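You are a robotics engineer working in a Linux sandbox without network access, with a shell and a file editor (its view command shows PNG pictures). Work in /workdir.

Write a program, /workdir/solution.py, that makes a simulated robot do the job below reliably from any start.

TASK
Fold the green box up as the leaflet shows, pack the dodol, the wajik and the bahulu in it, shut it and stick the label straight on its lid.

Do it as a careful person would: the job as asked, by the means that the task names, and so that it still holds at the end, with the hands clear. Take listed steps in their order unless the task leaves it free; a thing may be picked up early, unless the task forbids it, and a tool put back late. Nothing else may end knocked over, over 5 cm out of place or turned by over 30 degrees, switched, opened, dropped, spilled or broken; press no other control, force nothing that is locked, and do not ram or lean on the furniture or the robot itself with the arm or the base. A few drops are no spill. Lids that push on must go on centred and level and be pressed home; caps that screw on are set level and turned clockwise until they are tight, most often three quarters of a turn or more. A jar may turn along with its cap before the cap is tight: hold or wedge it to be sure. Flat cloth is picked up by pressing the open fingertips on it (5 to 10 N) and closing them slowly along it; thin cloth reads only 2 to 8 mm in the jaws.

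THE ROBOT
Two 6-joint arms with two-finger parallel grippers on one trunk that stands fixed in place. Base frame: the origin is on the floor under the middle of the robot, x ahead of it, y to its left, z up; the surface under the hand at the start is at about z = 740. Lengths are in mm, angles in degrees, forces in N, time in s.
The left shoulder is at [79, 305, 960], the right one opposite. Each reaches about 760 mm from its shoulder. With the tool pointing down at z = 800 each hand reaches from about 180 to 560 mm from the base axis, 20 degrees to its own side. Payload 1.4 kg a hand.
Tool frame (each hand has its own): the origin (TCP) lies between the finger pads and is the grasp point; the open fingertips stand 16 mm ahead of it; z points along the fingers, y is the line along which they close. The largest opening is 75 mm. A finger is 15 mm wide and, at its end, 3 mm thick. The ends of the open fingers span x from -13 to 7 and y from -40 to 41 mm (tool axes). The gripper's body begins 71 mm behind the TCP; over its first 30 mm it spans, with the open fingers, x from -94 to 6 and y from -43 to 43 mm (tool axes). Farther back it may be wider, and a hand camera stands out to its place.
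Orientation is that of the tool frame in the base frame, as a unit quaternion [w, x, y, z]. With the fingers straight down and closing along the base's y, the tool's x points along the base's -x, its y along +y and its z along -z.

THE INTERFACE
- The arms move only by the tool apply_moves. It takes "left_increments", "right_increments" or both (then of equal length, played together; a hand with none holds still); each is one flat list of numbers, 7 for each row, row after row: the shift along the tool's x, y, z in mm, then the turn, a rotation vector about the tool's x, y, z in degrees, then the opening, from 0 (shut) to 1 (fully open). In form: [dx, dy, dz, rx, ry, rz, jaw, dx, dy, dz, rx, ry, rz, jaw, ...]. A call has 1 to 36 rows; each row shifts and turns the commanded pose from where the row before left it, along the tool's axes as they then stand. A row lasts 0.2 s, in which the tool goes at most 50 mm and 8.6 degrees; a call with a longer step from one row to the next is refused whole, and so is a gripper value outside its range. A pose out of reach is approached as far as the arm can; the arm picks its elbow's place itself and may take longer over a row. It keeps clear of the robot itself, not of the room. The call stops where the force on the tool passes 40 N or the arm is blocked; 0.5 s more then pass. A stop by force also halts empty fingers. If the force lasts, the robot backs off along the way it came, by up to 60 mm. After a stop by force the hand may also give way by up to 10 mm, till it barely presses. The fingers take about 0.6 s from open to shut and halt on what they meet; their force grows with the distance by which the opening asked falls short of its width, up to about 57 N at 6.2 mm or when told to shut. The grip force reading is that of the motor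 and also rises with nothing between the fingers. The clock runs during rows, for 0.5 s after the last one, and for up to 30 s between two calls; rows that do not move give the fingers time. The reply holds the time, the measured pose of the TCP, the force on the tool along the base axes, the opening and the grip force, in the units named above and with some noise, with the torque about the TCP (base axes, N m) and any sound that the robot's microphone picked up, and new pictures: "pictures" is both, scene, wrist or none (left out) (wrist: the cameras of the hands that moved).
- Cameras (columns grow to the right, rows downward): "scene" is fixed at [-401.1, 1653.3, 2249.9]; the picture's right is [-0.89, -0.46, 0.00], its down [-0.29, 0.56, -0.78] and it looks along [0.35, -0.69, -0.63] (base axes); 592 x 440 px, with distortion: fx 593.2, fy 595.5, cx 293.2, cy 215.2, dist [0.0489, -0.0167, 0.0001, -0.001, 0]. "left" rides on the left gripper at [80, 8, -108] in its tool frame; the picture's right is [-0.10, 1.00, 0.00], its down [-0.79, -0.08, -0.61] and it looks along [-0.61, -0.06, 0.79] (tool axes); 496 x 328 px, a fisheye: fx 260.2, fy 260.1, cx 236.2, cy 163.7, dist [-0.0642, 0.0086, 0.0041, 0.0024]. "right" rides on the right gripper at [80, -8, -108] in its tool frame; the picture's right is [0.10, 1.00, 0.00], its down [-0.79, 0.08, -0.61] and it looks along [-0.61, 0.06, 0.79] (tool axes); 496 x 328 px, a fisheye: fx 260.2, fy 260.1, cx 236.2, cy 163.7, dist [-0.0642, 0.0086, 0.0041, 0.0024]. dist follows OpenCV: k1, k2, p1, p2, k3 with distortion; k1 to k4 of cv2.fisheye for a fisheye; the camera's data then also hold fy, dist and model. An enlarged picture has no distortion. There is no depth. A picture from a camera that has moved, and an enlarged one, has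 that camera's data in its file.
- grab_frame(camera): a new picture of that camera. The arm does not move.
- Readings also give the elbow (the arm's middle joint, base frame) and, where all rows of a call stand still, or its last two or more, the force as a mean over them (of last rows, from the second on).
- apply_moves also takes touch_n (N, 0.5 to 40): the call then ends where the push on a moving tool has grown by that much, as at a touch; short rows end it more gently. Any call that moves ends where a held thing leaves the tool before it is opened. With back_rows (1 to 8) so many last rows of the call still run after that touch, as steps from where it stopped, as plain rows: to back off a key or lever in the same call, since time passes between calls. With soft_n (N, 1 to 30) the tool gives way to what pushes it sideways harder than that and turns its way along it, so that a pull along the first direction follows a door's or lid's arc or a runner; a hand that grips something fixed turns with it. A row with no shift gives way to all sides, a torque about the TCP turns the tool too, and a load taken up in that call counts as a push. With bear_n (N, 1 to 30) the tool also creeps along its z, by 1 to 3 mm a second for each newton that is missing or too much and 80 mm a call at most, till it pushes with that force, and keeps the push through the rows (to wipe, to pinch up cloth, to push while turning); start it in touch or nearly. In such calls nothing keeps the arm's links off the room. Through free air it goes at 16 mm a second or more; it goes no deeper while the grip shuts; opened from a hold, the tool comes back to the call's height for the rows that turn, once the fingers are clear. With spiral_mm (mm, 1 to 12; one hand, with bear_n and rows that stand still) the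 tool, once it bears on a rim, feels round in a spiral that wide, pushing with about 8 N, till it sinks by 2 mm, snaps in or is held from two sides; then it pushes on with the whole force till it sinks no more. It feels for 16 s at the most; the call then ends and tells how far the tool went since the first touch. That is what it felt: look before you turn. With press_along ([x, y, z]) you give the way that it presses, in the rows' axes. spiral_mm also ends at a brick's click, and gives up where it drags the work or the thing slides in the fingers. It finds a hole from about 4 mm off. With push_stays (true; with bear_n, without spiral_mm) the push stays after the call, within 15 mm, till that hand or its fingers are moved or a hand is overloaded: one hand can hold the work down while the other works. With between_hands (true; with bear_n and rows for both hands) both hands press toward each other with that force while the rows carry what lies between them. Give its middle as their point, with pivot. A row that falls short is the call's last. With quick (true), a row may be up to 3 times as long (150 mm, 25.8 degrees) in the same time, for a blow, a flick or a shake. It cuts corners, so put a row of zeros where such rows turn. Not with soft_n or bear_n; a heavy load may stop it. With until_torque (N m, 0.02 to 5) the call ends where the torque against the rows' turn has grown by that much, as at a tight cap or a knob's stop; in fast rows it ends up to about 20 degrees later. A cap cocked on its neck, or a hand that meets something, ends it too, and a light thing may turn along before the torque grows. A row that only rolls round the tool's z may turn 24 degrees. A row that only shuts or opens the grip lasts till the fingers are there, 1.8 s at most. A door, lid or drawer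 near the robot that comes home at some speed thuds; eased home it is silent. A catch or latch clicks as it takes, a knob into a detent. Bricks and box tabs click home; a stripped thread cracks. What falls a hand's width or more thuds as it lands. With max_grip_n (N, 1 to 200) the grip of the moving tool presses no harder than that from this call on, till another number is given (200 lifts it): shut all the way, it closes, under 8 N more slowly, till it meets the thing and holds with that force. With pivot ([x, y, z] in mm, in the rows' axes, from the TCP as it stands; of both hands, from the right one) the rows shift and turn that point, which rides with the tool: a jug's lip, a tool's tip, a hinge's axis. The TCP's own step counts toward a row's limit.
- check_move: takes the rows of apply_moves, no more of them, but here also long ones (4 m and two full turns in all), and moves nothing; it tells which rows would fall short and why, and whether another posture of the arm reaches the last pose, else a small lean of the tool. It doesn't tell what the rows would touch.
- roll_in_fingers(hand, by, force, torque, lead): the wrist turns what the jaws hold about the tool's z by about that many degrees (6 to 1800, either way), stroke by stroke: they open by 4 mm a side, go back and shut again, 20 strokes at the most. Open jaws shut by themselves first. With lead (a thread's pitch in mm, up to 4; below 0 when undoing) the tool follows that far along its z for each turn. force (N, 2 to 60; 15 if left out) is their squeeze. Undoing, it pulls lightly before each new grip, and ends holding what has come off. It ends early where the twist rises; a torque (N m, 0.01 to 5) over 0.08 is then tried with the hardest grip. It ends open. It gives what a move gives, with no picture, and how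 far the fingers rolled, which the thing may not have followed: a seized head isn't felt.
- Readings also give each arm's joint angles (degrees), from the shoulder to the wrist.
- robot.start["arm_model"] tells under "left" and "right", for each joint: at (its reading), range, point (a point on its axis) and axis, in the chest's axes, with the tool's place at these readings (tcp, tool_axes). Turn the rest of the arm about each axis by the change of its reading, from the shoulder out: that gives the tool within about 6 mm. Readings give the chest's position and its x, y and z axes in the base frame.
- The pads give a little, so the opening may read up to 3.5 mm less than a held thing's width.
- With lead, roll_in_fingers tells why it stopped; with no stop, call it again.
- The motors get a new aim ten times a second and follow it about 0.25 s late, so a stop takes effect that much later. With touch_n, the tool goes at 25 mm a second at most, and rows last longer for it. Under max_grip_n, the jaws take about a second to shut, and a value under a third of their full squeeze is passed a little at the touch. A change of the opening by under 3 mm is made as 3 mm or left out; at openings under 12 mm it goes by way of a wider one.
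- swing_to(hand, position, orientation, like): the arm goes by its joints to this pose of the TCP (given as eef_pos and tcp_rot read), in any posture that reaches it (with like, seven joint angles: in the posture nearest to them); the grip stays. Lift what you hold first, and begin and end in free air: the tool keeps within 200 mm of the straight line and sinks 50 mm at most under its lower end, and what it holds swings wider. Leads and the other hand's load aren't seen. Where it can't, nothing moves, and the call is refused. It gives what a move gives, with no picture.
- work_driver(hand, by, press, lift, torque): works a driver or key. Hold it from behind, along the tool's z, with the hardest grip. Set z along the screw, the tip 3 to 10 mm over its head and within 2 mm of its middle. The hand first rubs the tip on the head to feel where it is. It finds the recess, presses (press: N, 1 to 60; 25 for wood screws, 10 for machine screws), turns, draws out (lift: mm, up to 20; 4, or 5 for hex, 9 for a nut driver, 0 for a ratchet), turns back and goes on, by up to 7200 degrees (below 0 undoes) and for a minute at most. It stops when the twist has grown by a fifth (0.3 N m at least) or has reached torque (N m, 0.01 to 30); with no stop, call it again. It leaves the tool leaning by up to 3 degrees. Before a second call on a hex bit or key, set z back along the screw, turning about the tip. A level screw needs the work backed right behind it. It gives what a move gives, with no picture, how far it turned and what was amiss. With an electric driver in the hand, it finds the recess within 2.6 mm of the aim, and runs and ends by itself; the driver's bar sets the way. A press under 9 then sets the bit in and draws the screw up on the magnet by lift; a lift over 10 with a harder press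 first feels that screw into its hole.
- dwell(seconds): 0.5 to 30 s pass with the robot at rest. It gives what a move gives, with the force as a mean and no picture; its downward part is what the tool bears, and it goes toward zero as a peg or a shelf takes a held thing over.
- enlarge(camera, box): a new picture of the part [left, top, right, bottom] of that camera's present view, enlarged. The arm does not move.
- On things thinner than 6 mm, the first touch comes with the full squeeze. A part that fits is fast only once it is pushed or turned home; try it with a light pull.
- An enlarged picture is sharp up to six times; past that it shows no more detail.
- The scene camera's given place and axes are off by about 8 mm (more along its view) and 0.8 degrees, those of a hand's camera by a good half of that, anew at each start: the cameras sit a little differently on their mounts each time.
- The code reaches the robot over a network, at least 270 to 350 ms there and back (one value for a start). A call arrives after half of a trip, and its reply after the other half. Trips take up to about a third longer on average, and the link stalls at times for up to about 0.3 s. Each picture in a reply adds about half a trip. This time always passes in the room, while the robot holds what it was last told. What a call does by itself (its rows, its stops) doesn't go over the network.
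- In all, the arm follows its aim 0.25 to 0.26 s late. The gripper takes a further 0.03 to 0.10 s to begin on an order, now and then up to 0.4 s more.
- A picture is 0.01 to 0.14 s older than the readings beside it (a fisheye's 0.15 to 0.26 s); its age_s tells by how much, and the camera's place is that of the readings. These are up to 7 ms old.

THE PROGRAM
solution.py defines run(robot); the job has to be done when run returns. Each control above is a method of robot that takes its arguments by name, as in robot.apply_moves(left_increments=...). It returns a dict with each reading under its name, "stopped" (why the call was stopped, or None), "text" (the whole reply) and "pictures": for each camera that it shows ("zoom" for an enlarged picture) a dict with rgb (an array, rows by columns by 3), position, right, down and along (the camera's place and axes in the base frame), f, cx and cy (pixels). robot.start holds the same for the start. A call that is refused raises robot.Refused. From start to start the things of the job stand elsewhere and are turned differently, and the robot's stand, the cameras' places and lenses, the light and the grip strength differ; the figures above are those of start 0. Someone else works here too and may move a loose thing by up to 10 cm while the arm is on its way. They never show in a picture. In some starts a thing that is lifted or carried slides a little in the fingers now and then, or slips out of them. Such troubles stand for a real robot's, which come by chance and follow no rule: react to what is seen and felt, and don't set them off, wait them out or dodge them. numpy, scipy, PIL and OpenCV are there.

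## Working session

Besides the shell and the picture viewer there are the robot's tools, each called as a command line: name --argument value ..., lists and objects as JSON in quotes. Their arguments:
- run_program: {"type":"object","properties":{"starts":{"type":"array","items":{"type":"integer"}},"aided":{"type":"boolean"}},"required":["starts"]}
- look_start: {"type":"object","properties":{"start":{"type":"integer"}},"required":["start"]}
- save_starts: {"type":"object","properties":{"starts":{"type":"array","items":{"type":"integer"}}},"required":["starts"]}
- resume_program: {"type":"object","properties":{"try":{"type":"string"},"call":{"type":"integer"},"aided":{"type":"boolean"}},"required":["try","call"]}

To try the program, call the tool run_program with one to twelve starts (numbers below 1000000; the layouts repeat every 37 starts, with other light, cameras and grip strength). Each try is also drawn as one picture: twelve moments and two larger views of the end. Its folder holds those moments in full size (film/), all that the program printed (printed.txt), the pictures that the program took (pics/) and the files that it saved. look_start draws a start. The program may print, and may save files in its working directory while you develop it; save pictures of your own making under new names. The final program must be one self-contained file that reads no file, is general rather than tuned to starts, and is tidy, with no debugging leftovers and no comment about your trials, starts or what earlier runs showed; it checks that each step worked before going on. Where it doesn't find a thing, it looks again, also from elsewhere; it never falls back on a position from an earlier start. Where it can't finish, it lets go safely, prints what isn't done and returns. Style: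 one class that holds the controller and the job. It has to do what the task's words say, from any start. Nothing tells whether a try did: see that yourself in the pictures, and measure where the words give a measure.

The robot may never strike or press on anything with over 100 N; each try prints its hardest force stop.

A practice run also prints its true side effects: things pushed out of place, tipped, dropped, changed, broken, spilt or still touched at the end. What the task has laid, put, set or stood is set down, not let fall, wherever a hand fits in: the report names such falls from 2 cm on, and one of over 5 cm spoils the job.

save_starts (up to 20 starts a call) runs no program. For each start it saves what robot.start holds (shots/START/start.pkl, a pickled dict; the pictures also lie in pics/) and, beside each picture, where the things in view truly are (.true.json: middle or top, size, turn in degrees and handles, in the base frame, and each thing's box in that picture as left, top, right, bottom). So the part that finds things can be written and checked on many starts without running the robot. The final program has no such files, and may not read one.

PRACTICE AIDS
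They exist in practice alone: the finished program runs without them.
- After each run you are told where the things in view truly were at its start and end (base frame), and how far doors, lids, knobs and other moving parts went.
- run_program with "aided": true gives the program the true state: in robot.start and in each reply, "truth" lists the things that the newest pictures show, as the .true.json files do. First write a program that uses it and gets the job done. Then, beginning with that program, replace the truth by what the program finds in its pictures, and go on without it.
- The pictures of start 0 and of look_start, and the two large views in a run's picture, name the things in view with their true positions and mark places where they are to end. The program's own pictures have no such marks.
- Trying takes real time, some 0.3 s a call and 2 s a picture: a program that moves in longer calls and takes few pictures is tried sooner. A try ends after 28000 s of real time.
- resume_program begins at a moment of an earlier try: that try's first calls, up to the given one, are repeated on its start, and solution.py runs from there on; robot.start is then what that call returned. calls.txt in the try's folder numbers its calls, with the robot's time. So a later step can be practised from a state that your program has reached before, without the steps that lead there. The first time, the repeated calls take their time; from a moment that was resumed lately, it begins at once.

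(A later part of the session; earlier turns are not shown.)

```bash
            self.park(OTHER[h])
        self.travel(h, goal, jaw)
''')
s=open('src/10_arm.py').read()
s=s.replace('''a.jaw = self.reply[h + "_grip_width"]''','''a.jaw, a.load = self.reply[h + "_grip_width"], 0''')
open('src/10_arm.py','w').write(s)
s=open('src/20_vision.py').read()
s=s.replace('''        centres, radii = zip(*(self.true_balls(h, *view.arms[h]) for h in HANDS))
        return carry(frame, np.vstack(centres)), np.concatenate(radii)''','''        return carry(frame, np.vstack([self.true_balls(h, *view.arms[h]) for h in HANDS])), np.tile(self.radii, 2)''')
s=s.replace('''        good[good] = self.room(h, q[good], OPEN, self.stance(OTHER[h])) > 25
''','''        body = self.body(h, q[good], OPEN)
        good[good] = np.minimum(self.room(body), self.apart(body, self.stance(OTHER[h]))) > 25
''')
s=s.replace('''            panel.limits = dot(panel.normals, hull)
''','''            panel.limits = dot(panel.normals, hull)
            panel.length = norm(panel.outline[0] - panel.outline[-1])
''')
open('src/20_vision.py','w').write(s)
E
cat > src/30_plan.py <<'E'

    # ---------------------------------------------------------------- choosing how to do a step

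    def step(self, title, run, costs, touch=(), held=False, **phases):
        """A step in the box frame. Its waypoints hold one pose for each of its variants."""
        last = dict(force=np.zeros(3), at=np.zeros(3), angles={})
        for way in sum(phases.values(), []):
            way.update({k: v for k, v in last.items() if way.get(k) is None})
            last = {k: way[k] for k in ("goal", "jaw", "force", "at", "angles")}
        ways = sum(phases.values(), [])
        ways = ways[:1] + [b for a, b in zip(ways, ways[1:]) if b["goal"] is not a["goal"] or b["jaw"] != a["jaw"]]
        s = SimpleNamespace(title=title, run=run, phases=phases, touch=touch, held=held, holders=None,
                            goals=np.stack([way["goal"] for way in ways], 1),
                            slabs=[self.slabs(way["angles"]) for way in ways],
                            jaws=np.array([way["jaw"] for way in ways], float),
                            forces=np.array([way["force"] for way in ways], float),
                            at=np.stack([np.broadcast_to(way["at"], (len(costs), 3)) for way in ways], 1))
        s.gaps = {h: np.min([self.gap(self.hand_balls(h, s.goals[:, k], s.jaws[k]), slabs, touch)
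                             for k, slabs in enumerate(s.slabs)], 0) for h in HANDS}
        s.costs = {h: costs - np.minimum(s.gaps[h], 8) for h in HANDS}
        return s

    def holders(self, step):
        """The ways in which shut fingers can press on the floor while a step is done."""
        if step.holders is None:
            turns, tilts = uprights()
            k, x, y = choices(range(len(turns)), (-70, -35, 0, 35, 70), (-28, 0, 28))
            corners = np.array([(-6.5, 0, 0), (6, 0, 0), (0, 2.7, 0), (0, -2.7, 0)])
            at = corners[(turns[k, 2] @ corners.T).argmin(1)] * (tilts[k, None] > 0)
            goals = placed(turns[k], np.c_[x, y, np.full(len(k), 2 * HALF_CARD)], at)
            slabs = {(name, slab[0].round().tobytes()): slab for s in step.slabs[::2] for name, slab in s.items()}
            gaps = self.gap(self.hand_balls("left", goals, 0), slabs)
            good = gaps > 2
            step.holders = SimpleNamespace(
                title="hold", touch=(), goals=np.stack([shift(0, 0, 35) @ goals, goals], 1)[good],
                slabs=[step.slabs[0], slabs], jaws=np.zeros(2), forces=np.array([0 * Z, -HOLD * Z]),
                at=np.stack([at, at], 1)[good], gaps=dict.fromkeys(HANDS, gaps[good]),
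                costs=dict.fromkeys(HANDS, (tilts[k] / 5 + np.hypot(x, 1.5 * y) / 14 - np.minimum(gaps, 10))[good]))
        return step.holders

    def variants(self, step, h, place, margin, count):
        """Some of the variants of a step that a hand can do with the box at a place, the best first."""
        index = np.flatnonzero(step.gaps[h] > 0)
        for keys in ([0], [len(step.jaws) // 2, -1], slice(None)):
            if not len(index):
                return []
            q, spare = self.motor_angles(h, place @ step.goals[index][:, keys])
            good = (spare.min(1) > 2 + margin / 2) & (abs(np.diff(q, axis=1)).max((1, 2), initial=0) < 200)
            index, q, spare = index[good], q[good], spare[good].min(1)
        costs = step.costs[h][index] - np.minimum(spare, 10)
        order, found = np.argsort(costs + self.random.uniform(0, 6 * step.held if step.title != "hold" else 9, len(costs))), []
        for part in np.split(order, range(count, len(order), count))[:6]:
            if len(found) >= count / 2 or not len(part):
                break
            push = self.torques(self.arms[h], q[part], step.forces @ place[:3, :3].T, step.at[index[part]])
            body = self.body(h, q[part], step.jaws, push)
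            room = self.room(body, step.touch).min(1)
            arm = carry(inv(place), body[:, :, 1, len(self.hand):])
            for k, slabs in enumerate(step.slabs):
                for frame, low, high in slabs.values():
                    room = np.minimum(room, box_distance(carry(inv(frame), arm[:, k]), low, high).min(1) - 42)
            found += [SimpleNamespace(step=step, hand=h, index=index[v], body=body[i], holder=None,
                                      cost=costs[v] - min(room[i], 15)) for i, v in enumerate(part) if room[i] > margin]
        return sorted(found, key=lambda job: job.cost)

    def arrange(self, step, place, margin=0):
        """The best way to do a step with the box at a place, or None."""
        jobs = []
        for h in HANDS:
            found = self.variants(step, h, place, margin, 24 if step.held else 12)[:24]
            if found and step.held:
                holders = self.variants(self.holders(step), OTHER[h], place, margin, 70)[:70]
                if not holders:
                    continue
                bodies = np.array([holder.body[1] for holder in holders])[:, None]
                for job in found:
                    gaps = self.apart(job.body[::3], bodies).min(1)
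                    costs = np.array([holder.cost for holder in holders]) - np.minimum(gaps, 25) + 99 * (gaps < margin)
                    job.holder, job.cost = holders[costs.argmin()], job.cost + costs.min()
                found = [job for job in found if self.apart(job.body[:, None], job.holder.body).min() > margin]
            jobs += found
        return min(jobs, key=lambda job: job.cost, default=None)

    # ---------------------------------------------------------------- doing a step

    def begin(self, job):
        """Brings the hands to a step, with a last look at the box from where it is done."""
        h, holder, planned = job.hand, job.holder, self.box
        self.reach(h, planned @ job.step.goals[job.index, 0], job.step.jaws[0], job.body)
        view = self.shoot(h)
        fit = self.look(h, view=view)
        job.place = self.eye(view) @ inv(fit.eye) if fit else self.box
        if norm(carry(job.place, self.edges.points) - carry(planned, self.edges.points)).max() > 25:
            raise Snag("the box is not where it was")
        if holder:
            above, goal = self.box @ holder.step.goals[holder.index]
            self.travel(holder.hand, above, 0)
            self.move({holder.hand: [shift(0, 0, 7) @ goal, to(goal, force=-3 * Z, at=holder.step.at[holder.index, 1], rows=2),
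                                     to(force=-HOLD * Z, rows=2)]}, 15)
        self.touched = True

    def play(self, job, phase, scale=1.0, **options):
        """Does one phase of a step. The holder pushes back against half of the sideways force."""
        ways = [dict(way, goal=job.place @ way["goal"][job.index], force=job.place[:3, :3] @ way["force"] * scale,
                     at=np.broadcast_to(way["at"], (len(way["goal"]), 3))[job.index]) for way in job.step.phases[phase]]
        plans = {job.hand: ways}
        if job.holder:
            plans[job.holder.hand] = [to(force=-HOLD * Z - row[1] * (0.4, 0.4, 0)) for row in self.expand(job.hand, ways, 14)]
        self.move(plans, 14, **options)

    def bend(self, job, *phases, seconds=0):
        """Plays phases that bend creases, learns how stiff these are, and holds the last bend."""
        scale = 1.0
        for phase in phases:
            self.play(job, phase, scale)
            scale = np.clip(scale * (1 + 0.8 * self.lack(job.hand)), 0.6, 1.7)
        self.move({job.hand: to(force=job.place[:3, :3] @ job.step.phases[phase][-1]["force"] * scale, rows=2)})
        if seconds:
            self.wait(seconds)
        return scale

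    def end(self, job):
        if job.holder:
            h = job.holder.hand
            self.move({h: [to(force=0 * Z, rows=2), shift(0, 0, 40) @ self.arms[h].goal]})

    # ---------------------------------------------------------------- moving the box

    def box_room(self, places):
        """What the box has to spare from the things about it and from the table's edge, at these places."""
        poses = np.array(list(self.folded().values()))[self.edges.panel[::3]]
        points = carry(places, (poses[:, :3, :3] @ self.edges.points[::3, :, None])[..., 0] + poses[:, :3, 3])
        gaps = [box_distance(carry(inv(frame), points), low, high).min(-1) - 8
                for frame, low, high in (*self.obstacles.values(), (np.eye(4), *PLATE))]
        floor = carry(places, np.c_[self.panels["floor"].outline, np.zeros(4)])
        return np.stack([*gaps, floor[..., 0].min(-1) - self.table_edge + 25, points[..., 0].mean(-1) - self.table_edge - 60], -1)

    def slides(self, count):
        """Ways along which the box can slide, each as a row of places; those toward the middle first."""
        middle = np.array([0, 55 * cos(min(self.angles["back"], 90)), 0])
        now = np.r_[carry(self.box, middle)[:2], heading(self.box)]
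        home = np.array([380, 0, now[2] + wrap(-90 - now[2])])
        ends = now + (home - now) * self.random.uniform(0, 1, (count, 3)).round(0) * self.random.uniform(0.3, 1.2, (count, 1))
        ends += self.random.normal(0, 1, (count, 3)) * (60, 70, 45) * self.random.uniform(0.3, 1, (count, 1))
        ways = planar(*np.moveaxis(now + (ends - now)[:, None] * np.linspace(0, 1, 9)[:, None], -1, 0)) @ shift(-middle)
        room = self.box_room(ways)
        good = (room > np.minimum(room[:, :1] - 2, 0)).all((1, 2)) & (abs(ends[:, 2] - now[2]) < 110)
        costs = norm((ends - home) * (1, 0.7, 0.8)) + 0.4 * norm((ends - now) * (1, 1, 1.2)) - 3 * np.minimum(room[:, -1].min(-1), 15)
        return ways[good][costs[good].argsort()]

    def slide_job(self, grips, way):
        """The best of some grips with which a hand can take the box along a way."""
        for job in grips:
            h = job.hand
            q, spare = self.motor_angles(h, np.concatenate([way, shift(0, 0, 45) @ way[-1:]]) @ job.step.goals[job.index, -2])
            if spare.min() > 3 and abs(np.diff(q, axis=0)).max() < 100:
                body = self.body(h, q, 40)
                if self.room(body).min() > 0:
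                    return SimpleNamespace(**{**vars(job), "body": np.concatenate([job.body, body]), "way": way})
        return None

    def shift_for(self, steps):
        """Slides the box to where one of these steps can be done, or else toward the middle."""
        grips = sorted((job for step in self.handles() for h in HANDS for job in self.variants(step, h, self.box, 0, 40)),
                       key=lambda job: job.cost)
        jobs = (self.slide_job(grips, way) for way in self.slides(900)[:150])
        fallback = []
        for job in filter(None, jobs):
            if any(self.arrange(step, job.way[-1], 6) for step in steps):
                return self.slide(job)
            fallback.append(job)
            if len(fallback) == 40:
                break
        if not fallback:
            raise Snag("the box can't be moved")
        self.slide(fallback[self.random.integers(len(fallback) + 1) // 2])

    def slide(self, job):
        self.begin(job)
        self.pinch(job)
        grip = job.step.phases["pinch"][-1]["goal"][job.index]
        self.move({job.hand: [to(place @ grip, force=-1.5 * Z) for place in job.way[1:]] + [to(rows=2)]}, 16)
        job.place = job.way[-1]
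        self.box_places.append(np.r_[job.place[:2, 3], heading(job.place)])
        self.adjust()
        self.play(job, "leave")
        self.inspect(job.hand, job.step.after)
E
cat > src/40_fold.py <<'E'

    # ---------------------------------------------------------------- folding

    def moment(self, name, angle):
        """The moment (N mm) that holds a crease at an angle."""
        rest = self.angles[name]
        rest = max(rest, SET_SHARE * (angle - YIELD)) if angle > rest else rest
        rest = min(rest, SET_SHARE * (angle + YIELD)) if angle < -YIELD else rest
        return CREASE * self.panels[name].length * (angle - rest)

    @staticmethod
    def rest_after(peak, seconds):
        return SET_SHARE * (peak - YIELD * np.exp(-seconds / CREEP))

    def flap_angle(self, name):
        return self.angles[name] + (self.angles[name.replace("inner", "top")] if "inner" in name else 0)

    @staticmethod
    def flap_at(name, angle):
        """The crease angles that turn a flap. An inner wall turns about two creases."""
        return {name: angle / 2, name.replace("inner", "top"): angle / 2} if "inner" in name else {name: angle}

    def lever_step(self, name, top):
        """One finger presses on a flat flap's crease, the other takes its edge, and the hand tips it up."""
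        panel, (length, spots) = self.panels[name], FLAPS[name]
        spot, flip, lean = choices(spots, (1, -1), (0, 8, -8))
        crease, x = panel.hinge + panel.axis * spot[:, None] + Z * HALF_CARD, panel.axis * flip[:, None]
        turns = aimed(-Z * cos(lean[:, None]) + x * sin(lean[:, None]), x)
        outward = np.sign(turns[:, :, 1] @ panel.way)
        rest = max(self.flap_angle(name), 0)
        depth = length * sin(rest)

        def on(angle, along, up=0, jaw=None, share=1.0, **more):
            heel = along * (np.exp(1j * np.radians(angle)) if along > 0 else 1)
            span = length * np.exp(1j * np.radians(angle)) - heel
            jaw = jaw or np.sqrt(abs(span) ** 2 - depth ** 2)
            tilt = np.degrees(np.angle(span) - np.arcsin(depth / abs(span))) - 3
            at = np.c_[-6.3 * np.sign(lean), -outward * jaw / 2, 0 * lean]
            goal = placed(spin(panel.axis, tilt) @ turns, crease + panel.way * heel.real + Z * (heel.imag + up), at)
            return to(goal, jaw=jaw, at=at * (1, share, 1), angles={name: angle}, **more)

        start = length * cos(rest) + 5 - OPEN
        rises = np.linspace(0, 1, 7)[1:]
        step = self.step(
            "lever " + name, self.lever, abs(lean) / 2 + (45 - top) / 2, (name, panel.parent),
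            above=[on(rest, start, 50, OPEN)], near=[on(rest, start, 9, OPEN)],
            press=[on(rest, start, 0, OPEN, 0.3, force=-3 * Z, rows=2), to(rows=2), on(rest, start, 0, OPEN, 0.6, force=-16 * Z, rows=2),
                   on(rest, start + 4, share=0.6, rows=4)],
            lift=[on(rest + top * t, start + 4 - (start + 1) * t) for t in rises],
            leave=[on(rest + top, -6, 0, OPEN, force=0 * Z, rows=2), on(rest + top / 2, -8, 8, OPEN), on(rest + 8, start, 60, OPEN)])
        step.after = {name: max(rest, self.rest_after(rest + top, 1))}
        return step

    def lever(self, job):
        self.begin(job)
        self.play(job, "near")
        self.settle(job.hand)
        self.play(job, "press", max_grip_n=30)
        self.play(job, "lift")
        self.play(job, "leave", max_grip_n=200)
        self.inspect(job.hand, job.step.after)

    def pinch_ways(self, name, spots, leans, angle=90.0, depth=26.0):
        """Waypoints that close a hand on a raised flap and stand it at an angle; the grip on it; the costs."""
        panel, rest = self.panels[name], self.flap_angle(name)
        length = FLAPS[name][0]
        spot, flip, lean = choices(spots, (1, -1), leans)
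        x = panel.axis * flip[:, None]
        turns = aimed(-panel.way * cos(lean[:, None]) + x * sin(lean[:, None]), x)
        outward = -np.sign(turns[:, 2, 1])
        frame = self.folded(self.flap_at(name, angle))[name]
        depth = min(depth, length * sin(min(rest, 90)) + 1)

        def at_edge(a, jaw, clear=0, up=0, **more):
            edge = carry(self.folded(self.flap_at(name, a))[name], panel.hinge + panel.way * length + panel.axis * spot[:, None])
            at = np.c_[-6.3 * np.sign(lean), outward * (jaw / 2 - clear), 0 * lean]
            along = frame[:3, :3] @ panel.way
            return to(placed(frame[:3, :3] @ turns, edge + along * (up - depth), at), jaw=jaw,
                      angles=self.flap_at(name, a), **more)

        if rest < angle - 22:
            wide = min(depth / np.tan(np.radians(rest + 90 - angle)) + 24, OPEN)
            rises = np.linspace(rest, angle, 2 + int((angle - rest) / 11))
            close = [at_edge(a, min(depth / np.tan(np.radians(a + 90 - angle)) + 4, wide - 6), -1.5, force=-2.5 * Z, rows=2)
                     for a in rises[:-1]]
            ways = [at_edge(rest, wide, 7, depth + 22), at_edge(rest, wide, 7), *close]
        else:
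            ways = [at_edge(rest, 36, 18, depth + 22), at_edge(rest, 36, 18)]
        ways.append(at_edge(angle, 0, rows=3, force=-2 * Z))
        return ways, inv(frame) @ ways[-1]["goal"], abs(lean) / 5 + abs(angle - 90) / 8

    def pinch(self, job):
        self.play(job, "pinch", max_grip_n=200)
        if not 0.4 < self.width(job.hand) < 7:
            raise Snag("the flap is not in the fingers")

    def letting_go(self, name, grip, angles):
        frame = self.folded(angles)[name]
        along = frame[:3, :3] @ self.panels[name].way
        return [to(frame @ grip, jaw=0, angles=angles, force=0 * Z), to(jaw=34, rows=2), to(shift(along * 55) @ frame @ grip)]

    def fold_step(self, name, peak, seconds, angle):
        """A hand pinches a raised flap and bends it over, against the table."""
        ways, grip, costs = self.pinch_ways(name, FLAPS[name][1], (0, 15, -15, 30, -30, 42, -42), angle)
        rest = max(self.flap_angle(name), self.rest_after(peak, seconds) - 9 * ("inner" in name))

        def at(a):
            angles = self.flap_at(name, a)
            frame = self.folded(angles)[name]
            moment = self.moment(name, angles[name]) * (a > rest)
            hinge = carry(inv(grip), self.panels[name].hinge + self.panels[name].axis * (grip[:, :3, 3] @ self.panels[name].axis)[:, None, None])
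            lever = (inv(frame @ grip)[:, :3, :3] @ self.panels[name].way) * -moment / 6
            return to(frame @ grip, jaw=0, angles=angles, force=-6 * Z, at=hinge[:, 0] + lever)

        loose = max(min(angle, rest + 35), rest)
        step = self.step(
            f"fold {name} {peak}", self.fold, costs, (name, self.panels[name].parent), above=ways[:1], pinch=ways[1:],
            over=[at(a) for a in np.linspace(angle, peak, 2 + int((peak - angle) / 14))[1:]],
            back=[at(a) for a in np.linspace(peak, loose, 2 + int((peak - loose) / 20))[1:]],
            leave=self.letting_go(name, grip, self.flap_at(name, loose)))
        step.seconds, step.after = seconds, self.flap_at(name, rest)
        return step

    def fold(self, job):
        self.begin(job)
        self.pinch(job)
        self.play(job, "over")
        if job.step.seconds:
            self.wait(job.step.seconds)
        self.play(job, "back")
        self.play(job, "leave")
        self.inspect(job.hand, job.step.after)

    def handles(self):
        """Grips on the standing flaps, by which the box can be slid."""
        steps = []
        for name, (_, spots) in FLAPS.items():
            parent = self.folded()[self.panels[name].line[-2 - ("inner" in name)]]
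            if self.flap_angle(name) > 30 and parent[2, 2] > cos(12):
                for angle in (90, 70) if self.flap_angle(name) < 70 else (90,):
                    ways, grip, costs = self.pinch_ways(name, spots, (0, 20, -20), angle)
                    steps.append(self.step("slide by " + name, None, costs, (name, self.panels[name].parent), above=ways[:1], pinch=ways[1:],
                                           leave=self.letting_go(name, grip, self.flap_at(name, angle))))
                    steps[-1].after = self.flap_at(name, max(self.flap_angle(name), self.rest_after(angle, 8)))
        return steps

    def against(self, name, angles, turns, points):
        """Poses in which shut fingers lie against the outer face of a panel, and how far they had to give way."""
        panel, frame = self.panels[name], self.folded(angles)[name]
        goals = pose(turns, carry(frame, points))
        balls, radii = carry(inv(frame) @ goals, self.fingers[:, :3]), self.fingers[:, 3]
        inside = (balls[..., :2] @ panel.normals.T < panel.limits + radii[:, None]).all(-1)
        depth = np.where(inside, balls[..., 2] + radii, 0).max(-1)
        goals = shift(-frame[:3, 2] * depth[:, None]) @ goals
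        goals[:, 2, 3] = np.maximum(goals[:, 2, 3], 8)
        return goals, depth

    def push_step(self, name, peak, seconds):
        """Shut fingers push a standing flap over, while the other hand holds the box."""
        panel, rest = self.panels[name], self.angles[name]
        if "ear" in name:
            radius, spots = 38, (79 * np.sign(panel.outline[0, 1]) * panel.axis[1],)
        else:
            radius, spots = FLAPS[name][0] - 16, FLAPS[name][1]
        turns, tilts = uprights()
        k, spot = choices(range(len(turns)), spots)
        points = (panel.hinge + panel.way * radius + panel.axis * spot[:, None]) * (1, 1, 0)
        after = max(rest, self.rest_after(peak, seconds))
        depths = []

        def at(a, clear=0, up=0, share=None):
            goals, depth = self.against(name, {name: a}, turns[k], points)
            normal = self.folded({name: a})[name][:3, 2]
            depths.append(depth)
            force = self.moment(name, a) if share is None else self.moment(name, peak) * share
            return to(shift(Z * up - unit(normal * (1, 1, 0.01)) * clear) @ goals, jaw=0, angles={name: a}, force=normal * force / radius)

        start, angles = [at(rest, 14, 65), at(rest, 14)], np.linspace(rest, peak, 10)
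        over = [at(a) for a in angles]
        step = self.step(
            "push " + name, self.push, tilts[k] / 5 + np.max(depths, 0) / 3, (name,), True, above=start[:1],
            first=start[1:] + over[:6], second=over[6:8], third=over[8:],
            leave=[at(after + (peak - after) * t, share=t) for t in (0.66, 0.33, 0)] + [at(after - 4, 8, share=0), at(after - 4, 8, 65, 0)])
        step.seconds, step.after = seconds, {name: after}
        return step

    def push(self, job):
        self.begin(job)
        scale = self.bend(job, "first", "second", "third", seconds=job.step.seconds)
        self.play(job, "leave", scale)
        self.end(job)
        self.inspect(job.hand, job.step.after)

    def linked(self, name, grip, angles, wall, far, share=1.0):
        """A waypoint for a hand that holds a panel and bends a wall's crease and the crease at its far end."""
        frames, panel = self.folded(angles), self.panels[wall]
        near, beyond = self.moment(wall, angles[wall]), self.moment(far, angles[far])
        goal, normal = frames[name] @ grip, max(near - beyond, 1) / WALL
        along = np.clip(near / normal, -40, 140)
        point = carry(frames[wall], panel.hinge + panel.way * along) + panel.axis * (goal[:, :3, 3] @ panel.axis)[:, None]
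        force = frames[wall][:3, :3] @ (Z - panel.way * 0.8 * sin(min(angles[wall], 90))) * normal
        return to(goal, jaw=0, angles=angles, force=force * share, at=carry(inv(goal), point[:, None])[:, 0])

    def back_step(self, wing, peak, seconds, lid):
        """A hand takes the lid by a wing and swings the back wall over. The lid is left leaning back."""
        panel = self.panels[wing]
        frames, start = self.folded({wing: 90}), self.angles["back"]
        flip, lean = choices((1, -1), range(-45, 46, 9))
        slope = start + self.angles["lid"]
        x = panel.axis * flip[:, None]
        turns = aimed(-panel.way * cos(lean[:, None]) + Y * sin(lean[:, None]), x)
        grip = pose(turns, panel.hinge + panel.way * 20 + Y * (172 + 14 * sin(lean[:, None])))
        goal, up = frames[wing] @ grip, frames["lid"][:3, 2]
        after = {"back": max(start, self.rest_after(peak, seconds)), "lid": min(self.angles["lid"], -self.rest_after(-lid, seconds))}

        def at(back, lid, share=1.0):
            return self.linked(wing, grip, {"back": back, "lid": lid, wing: 90}, "back", "lid", share)

        over = [at(start + (peak - start) * t, slope + (peak + lid - slope) * t - start - (peak - start) * t)
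                for t in np.linspace(0, 1, 11)[1:]]
        back = [at(after["back"] + (peak - after["back"]) * t, after["lid"] + (lid - after["lid"]) * t) for t in (0.66, 0.33)]
        for way, t in zip(back, (0.66, 0.33)):
            way["force"] = unit(way["force"]) * norm(over[-1]["force"]) * t
        step = self.step(
            f"back {wing} {peak}", self.swing_back, abs(lean) / 12, (wing,), True, above=[to(shift(up * 60) @ goal, jaw=36)],
            pinch=[to(goal), to(jaw=0, rows=3)], first=over[:5], second=over[5:8], third=over[8:],
            leave=back + self.letting_go(wing, grip, {**after, wing: 90}))
        step.seconds, step.after = seconds, after
        return step

    def swing_back(self, job):
        self.begin(job)
        self.pinch(job)
        scale = self.bend(job, "first", "second", "third", seconds=job.step.seconds)
        self.play(job, "leave", scale)
        self.end(job)
        self.inspect(job.hand, job.step.after)

    def raise_step(self, side, slope):
        """A hand pinches an inner wall and stands its outer wall up."""
        name, outer = side + " inner", side + " outer"
        ways, grip, costs = self.pinch_ways(name, (0, 22, -22), (0, 15, -15, 30, -30))
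        fold = self.flap_angle(name)

        def at(a, top):
            return {outer: a, **self.flap_at(name, top - a)}

        over = [self.linked(name, grip, at(92 * t, 90 + (slope - 90) * t), outer, name) for t in np.linspace(0, 1, 8)[1:]]
        rest = self.rest_after(92, 4)
        step = self.step(
            "raise " + side, self.swing_back, costs + (120 - slope) / 3, (name,), True, above=ways[:1], pinch=ways[1:],
            first=over[:3], second=over[3:5], third=over[5:], leave=self.letting_go(name, grip, at(rest + 4, min(rest + fold, slope))))
        step.seconds, step.after = 4, {outer: rest}
        return step

    def roll_step(self, side):
        """One finger rolls the inner wall in, the other backs the outer wall, and both squeeze the tabs home."""
        name, outer = side + " inner", side + " outer"
        panel, fold, start = self.panels[name], self.flap_angle(name), self.angles[outer]
        spot, flip, lean, tilt = choices((0, 14, -14), (1, -1), (0, 12, -12, 24, -24), (25, 15))
        x = panel.axis * flip[:, None]
        turns = aimed(-Z * cos(lean[:, None]) + x * sin(lean[:, None]), x)
        inward = -np.sign(turns[:, :, 1] @ panel.way)

        def at(a, bent, radius, jaw, share, force, clear=0, up=0, **more):
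            angles = {outer: a, **self.flap_at(name, bent)}
            frame = self.folded(angles)[name]
            point = carry(frame, (panel.hinge + panel.way * radius + panel.axis * spot[:, None]) * (1, 1, 0))
            tip = np.c_[-6.3 * np.sign(lean), inward * (jaw / 2 + 2.7 * (a + bent < 170)), 0 * lean]
            goal = placed(spin(panel.axis, -tilt * share) @ turns, point + panel.way * clear + Z * up, tip)
            return to(goal, jaw=jaw, angles=angles, at=tip, force=frame[:3, 2] * force * (1, 1, 1 + 0 * share) * (jaw > 50 or Z), **more)

        step = self.step(
            "roll " + side, self.roll, abs(lean) / 4 + abs(spot) / 7 + (25 - tilt) / 3, (name, outer, side + " top", f"{side} front ear", f"{side} back ear"), True,
            above=[at(start, fold, 38, 66, 1, 0, 14, 45)],
            over=[at(start, fold, 38, 66, 1, 0, 14), at((start + 80) / 2, fold + 8, 38, 66, 1, 1.5), at(80, max(fold + 16, 60), 38, 66, 1, 2.5),
                  at(85, max(fold + 20, 80), 38, 66, 1, 4), at(88, 100, 38, 66, 1, 5)],
            down=[at(90, 104, 38, 46, 1, 5, rows=3), at(90, 120, 38, 43, 0.6, 5, rows=2), at(90, 136, 40, 37, 0.3, 5, rows=2),
                  at(90, 152, 42, 29, 0, 5, rows=2), at(90, 166, 46, 20, 0, 4, rows=2), at(90, 174, 50, 14, 0, 2, rows=2)],
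            squeeze=[at(90, 180, 50, 10, 0, 0), to(jaw=0, force=-4 * Z, rows=4)],
            leave=[to(jaw=30, force=0 * Z, rows=2), at(90, 180, 50, 30, 0, 0, -10, 75)])
        step.after = {outer: 90, **self.flap_at(name, 180)}
        return step

    def roll(self, job):
        self.begin(job)
        for phase in ("over", "down", "squeeze", "leave"):
            self.play(job, phase, max_grip_n=200)
        self.end(job)
        self.inspect(job.hand, job.step.after)

    def folding_steps(self):
        """The steps that can come next, the preferred ones first. There are none once the tray stands."""
        a, steps = self.angles, []
        for name, enough, peak, seconds in (*((f"{h} inner", 35, 115, 0) for h in HANDS), *((f"{h} wing", 82, 152, 14) for h in HANDS),
                                            ("tuck", 84, 155, 14), ("front", 81, 148, 22)):
            angle = self.flap_angle(name)
            if angle > enough or a["back"] > 20 or ("inner" in name and a[name.replace("inner", "outer")] > 20):
                continue
            if angle < 14:
                steps += [(i, self.lever_step, name, top) for i, top in enumerate((45, 36, 28))]
                continue
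            steps += [(0, self.fold_step, name, peak, seconds, tilt) for tilt in (90, 72)]
            if angle < 38:
                steps += [(1 + i, self.fold_step, name, top, 0, tilt) for i, top in enumerate((110, 92)) for tilt in (90, 72)]
            else:
                steps.append((1, self.push_step, name, peak, seconds))
        if not steps and a["back"] < 81:
            steps = [(0, self.back_step, h + " wing", 148, 22, -85) for h in HANDS]
        for side in HANDS if not steps else ():
            ears = [name for name in (side + " front ear", side + " back ear") if a[name] < 76]
            if ears:
                steps += [(0, self.push_step, name, 152, 6) for name in ears]
            elif a[side + " outer"] < 40:
                steps += [(0, self.raise_step, side, slope) for slope in (120, 100)]
            elif self.flap_angle(side + " inner") < 170:
                steps.append((0, self.roll_step, side))
        return [make(*args) for _, make, *args in sorted(steps, key=lambda s: s[0])]

    def advance(self, steps):
        """Does the first of some steps that can be done, or else moves the box."""
        job = next(filter(None, (self.arrange(step, self.box) for step in steps)), None)
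        if job:
            job.step.run(job)
        else:
            self.shift_for(steps)
E
```

```text
(no output)
```

```bash
cd /workdir && ls -la . src ex sim && wc -l src/*.py ex/*.py sim/*.py
```

```text
.:
total 14980
drwxr-xr-x 10 agent agent     4096 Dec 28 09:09 .
drwxr-xr-x 22 root  root      4096 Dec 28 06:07 ..
-rw-r--r--  1 agent agent      926 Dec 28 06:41 an1.py
-rw-r--r--  1 agent agent     1388 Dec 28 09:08 an10.py
-rw-r--r--  1 agent agent     1189 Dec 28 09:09 an11.py
-rw-r--r--  1 agent agent     2269 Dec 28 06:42 an2.py
-rw-r--r--  1 agent agent      659 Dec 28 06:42 an3.py
-rw-r--r--  1 agent agent     1519 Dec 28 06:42 an4.py
-rw-r--r--  1 agent agent     1141 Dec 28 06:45 an5.py
-rw-r--r--  1 agent agent      585 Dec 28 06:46 an6.py
-rw-r--r--  1 agent agent      901 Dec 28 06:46 an7.py
-rw-r--r--  1 agent agent     3043 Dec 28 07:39 an8.py
-rw-r--r--  1 agent agent     3129 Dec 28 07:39 an9.py
-rw-r--r--  1 agent agent     1393 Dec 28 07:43 an9.txt
-rw-r--r--  1 agent agent 15095339 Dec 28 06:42 cal9.pkl
-rw-r--r--  1 agent agent     1328 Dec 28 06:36 e1.py
-rw-r--r--  1 agent agent     2298 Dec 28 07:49 e10.py
-rw-r--r--  1 agent agent     2358 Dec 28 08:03 e11.py
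-rw-r--r--  1 agent agent     1325 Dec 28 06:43 e2.py
-rw-r--r--  1 agent agent     1361 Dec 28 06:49 e3.py
-rw-r--r--  1 agent agent     1074 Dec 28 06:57 e4.py
-rw-r--r--  1 agent agent     1965 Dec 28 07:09 e5.py
-rw-r--r--  1 agent agent     2398 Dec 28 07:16 e6.py
-rw-r--r--  1 agent agent     2979 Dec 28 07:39 e7.py
-rw-r--r--  1 agent agent     1679 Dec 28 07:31 e8.py
-rw-r--r--  1 agent agent     2575 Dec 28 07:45 e9.py
drwxr-xr-x  2 agent agent     4096 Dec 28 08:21 ex
-rw-r--r--  1 agent agent     1614 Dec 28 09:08 lay.py
-rw-r--r--  1 agent agent     5696 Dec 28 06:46 lib0.py
-rw-r--r--  1 agent agent     5678 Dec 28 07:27 lib1.py
-rwxr-xr-x  1 agent agent      281 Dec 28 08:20 mk.sh
-rw-r--r--  1 agent agent      825 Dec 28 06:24 mont.py
drwxr-xr-x  2 agent agent     4096 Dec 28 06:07 pics
drwxr-xr-x 28 agent agent     4096 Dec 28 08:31 runs
drwxr-xr-x 29 agent agent     4096 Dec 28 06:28 shots
drwxr-xr-x  3 agent agent     4096 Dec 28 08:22 sim
-rw-r--r--  1 agent agent    59100 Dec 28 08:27 solution.py
drwxr-xr-x  2 agent agent     4096 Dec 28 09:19 src
drwxr-xr-x  3 agent agent     4096 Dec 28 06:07 start0
-rw-r--r--  1 agent agent      449 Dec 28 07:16 t1.py
drwxr-xr-x  2 agent agent     4096 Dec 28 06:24 v
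-rw-r--r--  1 agent agent     2647 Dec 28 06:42 vis0.py

ex:
total 24
drwxr-xr-x  2 agent agent 4096 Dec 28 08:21 .
drwxr-xr-x 10 agent agent 4096 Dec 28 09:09 ..
-rw-r--r--  1 agent agent 3001 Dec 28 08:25 dev.py
-rw-r--r--  1 agent agent 9565 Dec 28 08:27 x1.py

sim:
total 44
drwxr-xr-x  3 agent agent  4096 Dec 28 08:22 .
drwxr-xr-x 10 agent agent  4096 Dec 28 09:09 ..
-rw-r--r--  1 agent agent   690 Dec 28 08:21 film.py
-rw-r--r--  1 agent agent   706 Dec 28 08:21 go.py
drwxr-xr-x  5 agent agent  4096 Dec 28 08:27 out
-rw-r--r--  1 agent agent   701 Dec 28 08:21 par.py
-rw-r--r--  1 agent agent 17977 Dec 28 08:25 sim.py

src:
total 104
drwxr-xr-x  2 agent agent  4096 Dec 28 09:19 .
drwxr-xr-x 10 agent agent  4096 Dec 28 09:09 ..
-rw-r--r--  1 agent agent  4508 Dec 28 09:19 00_head.py
-rw-r--r--  1 agent agent  4745 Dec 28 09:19 01_const.py
-rw-r--r--  1 agent agent 11712 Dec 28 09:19 10_arm.py
-rw-r--r--  1 agent agent  7926 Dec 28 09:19 15_room.py
-rw-r--r--  1 agent agent 21458 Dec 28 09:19 20_vision.py
-rw-r--r--  1 agent agent 11429 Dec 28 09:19 30_plan.py
-rw-r--r--  1 agent agent 18720 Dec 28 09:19 40_fold.py
-rw-r--r--  1 agent agent    43 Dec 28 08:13 99_run.py
   143 src/00_head.py
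    94 src/01_const.py
   220 src/10_arm.py
   137 src/15_room.py
   357 src/20_vision.py
   187 src/30_plan.py
   326 src/40_fold.py
     4 src/99_run.py
    47 ex/dev.py
   130 ex/x1.py
     8 sim/film.py
     9 sim/go.py
    11 sim/par.py
   183 sim/sim.py
  1856 total
```

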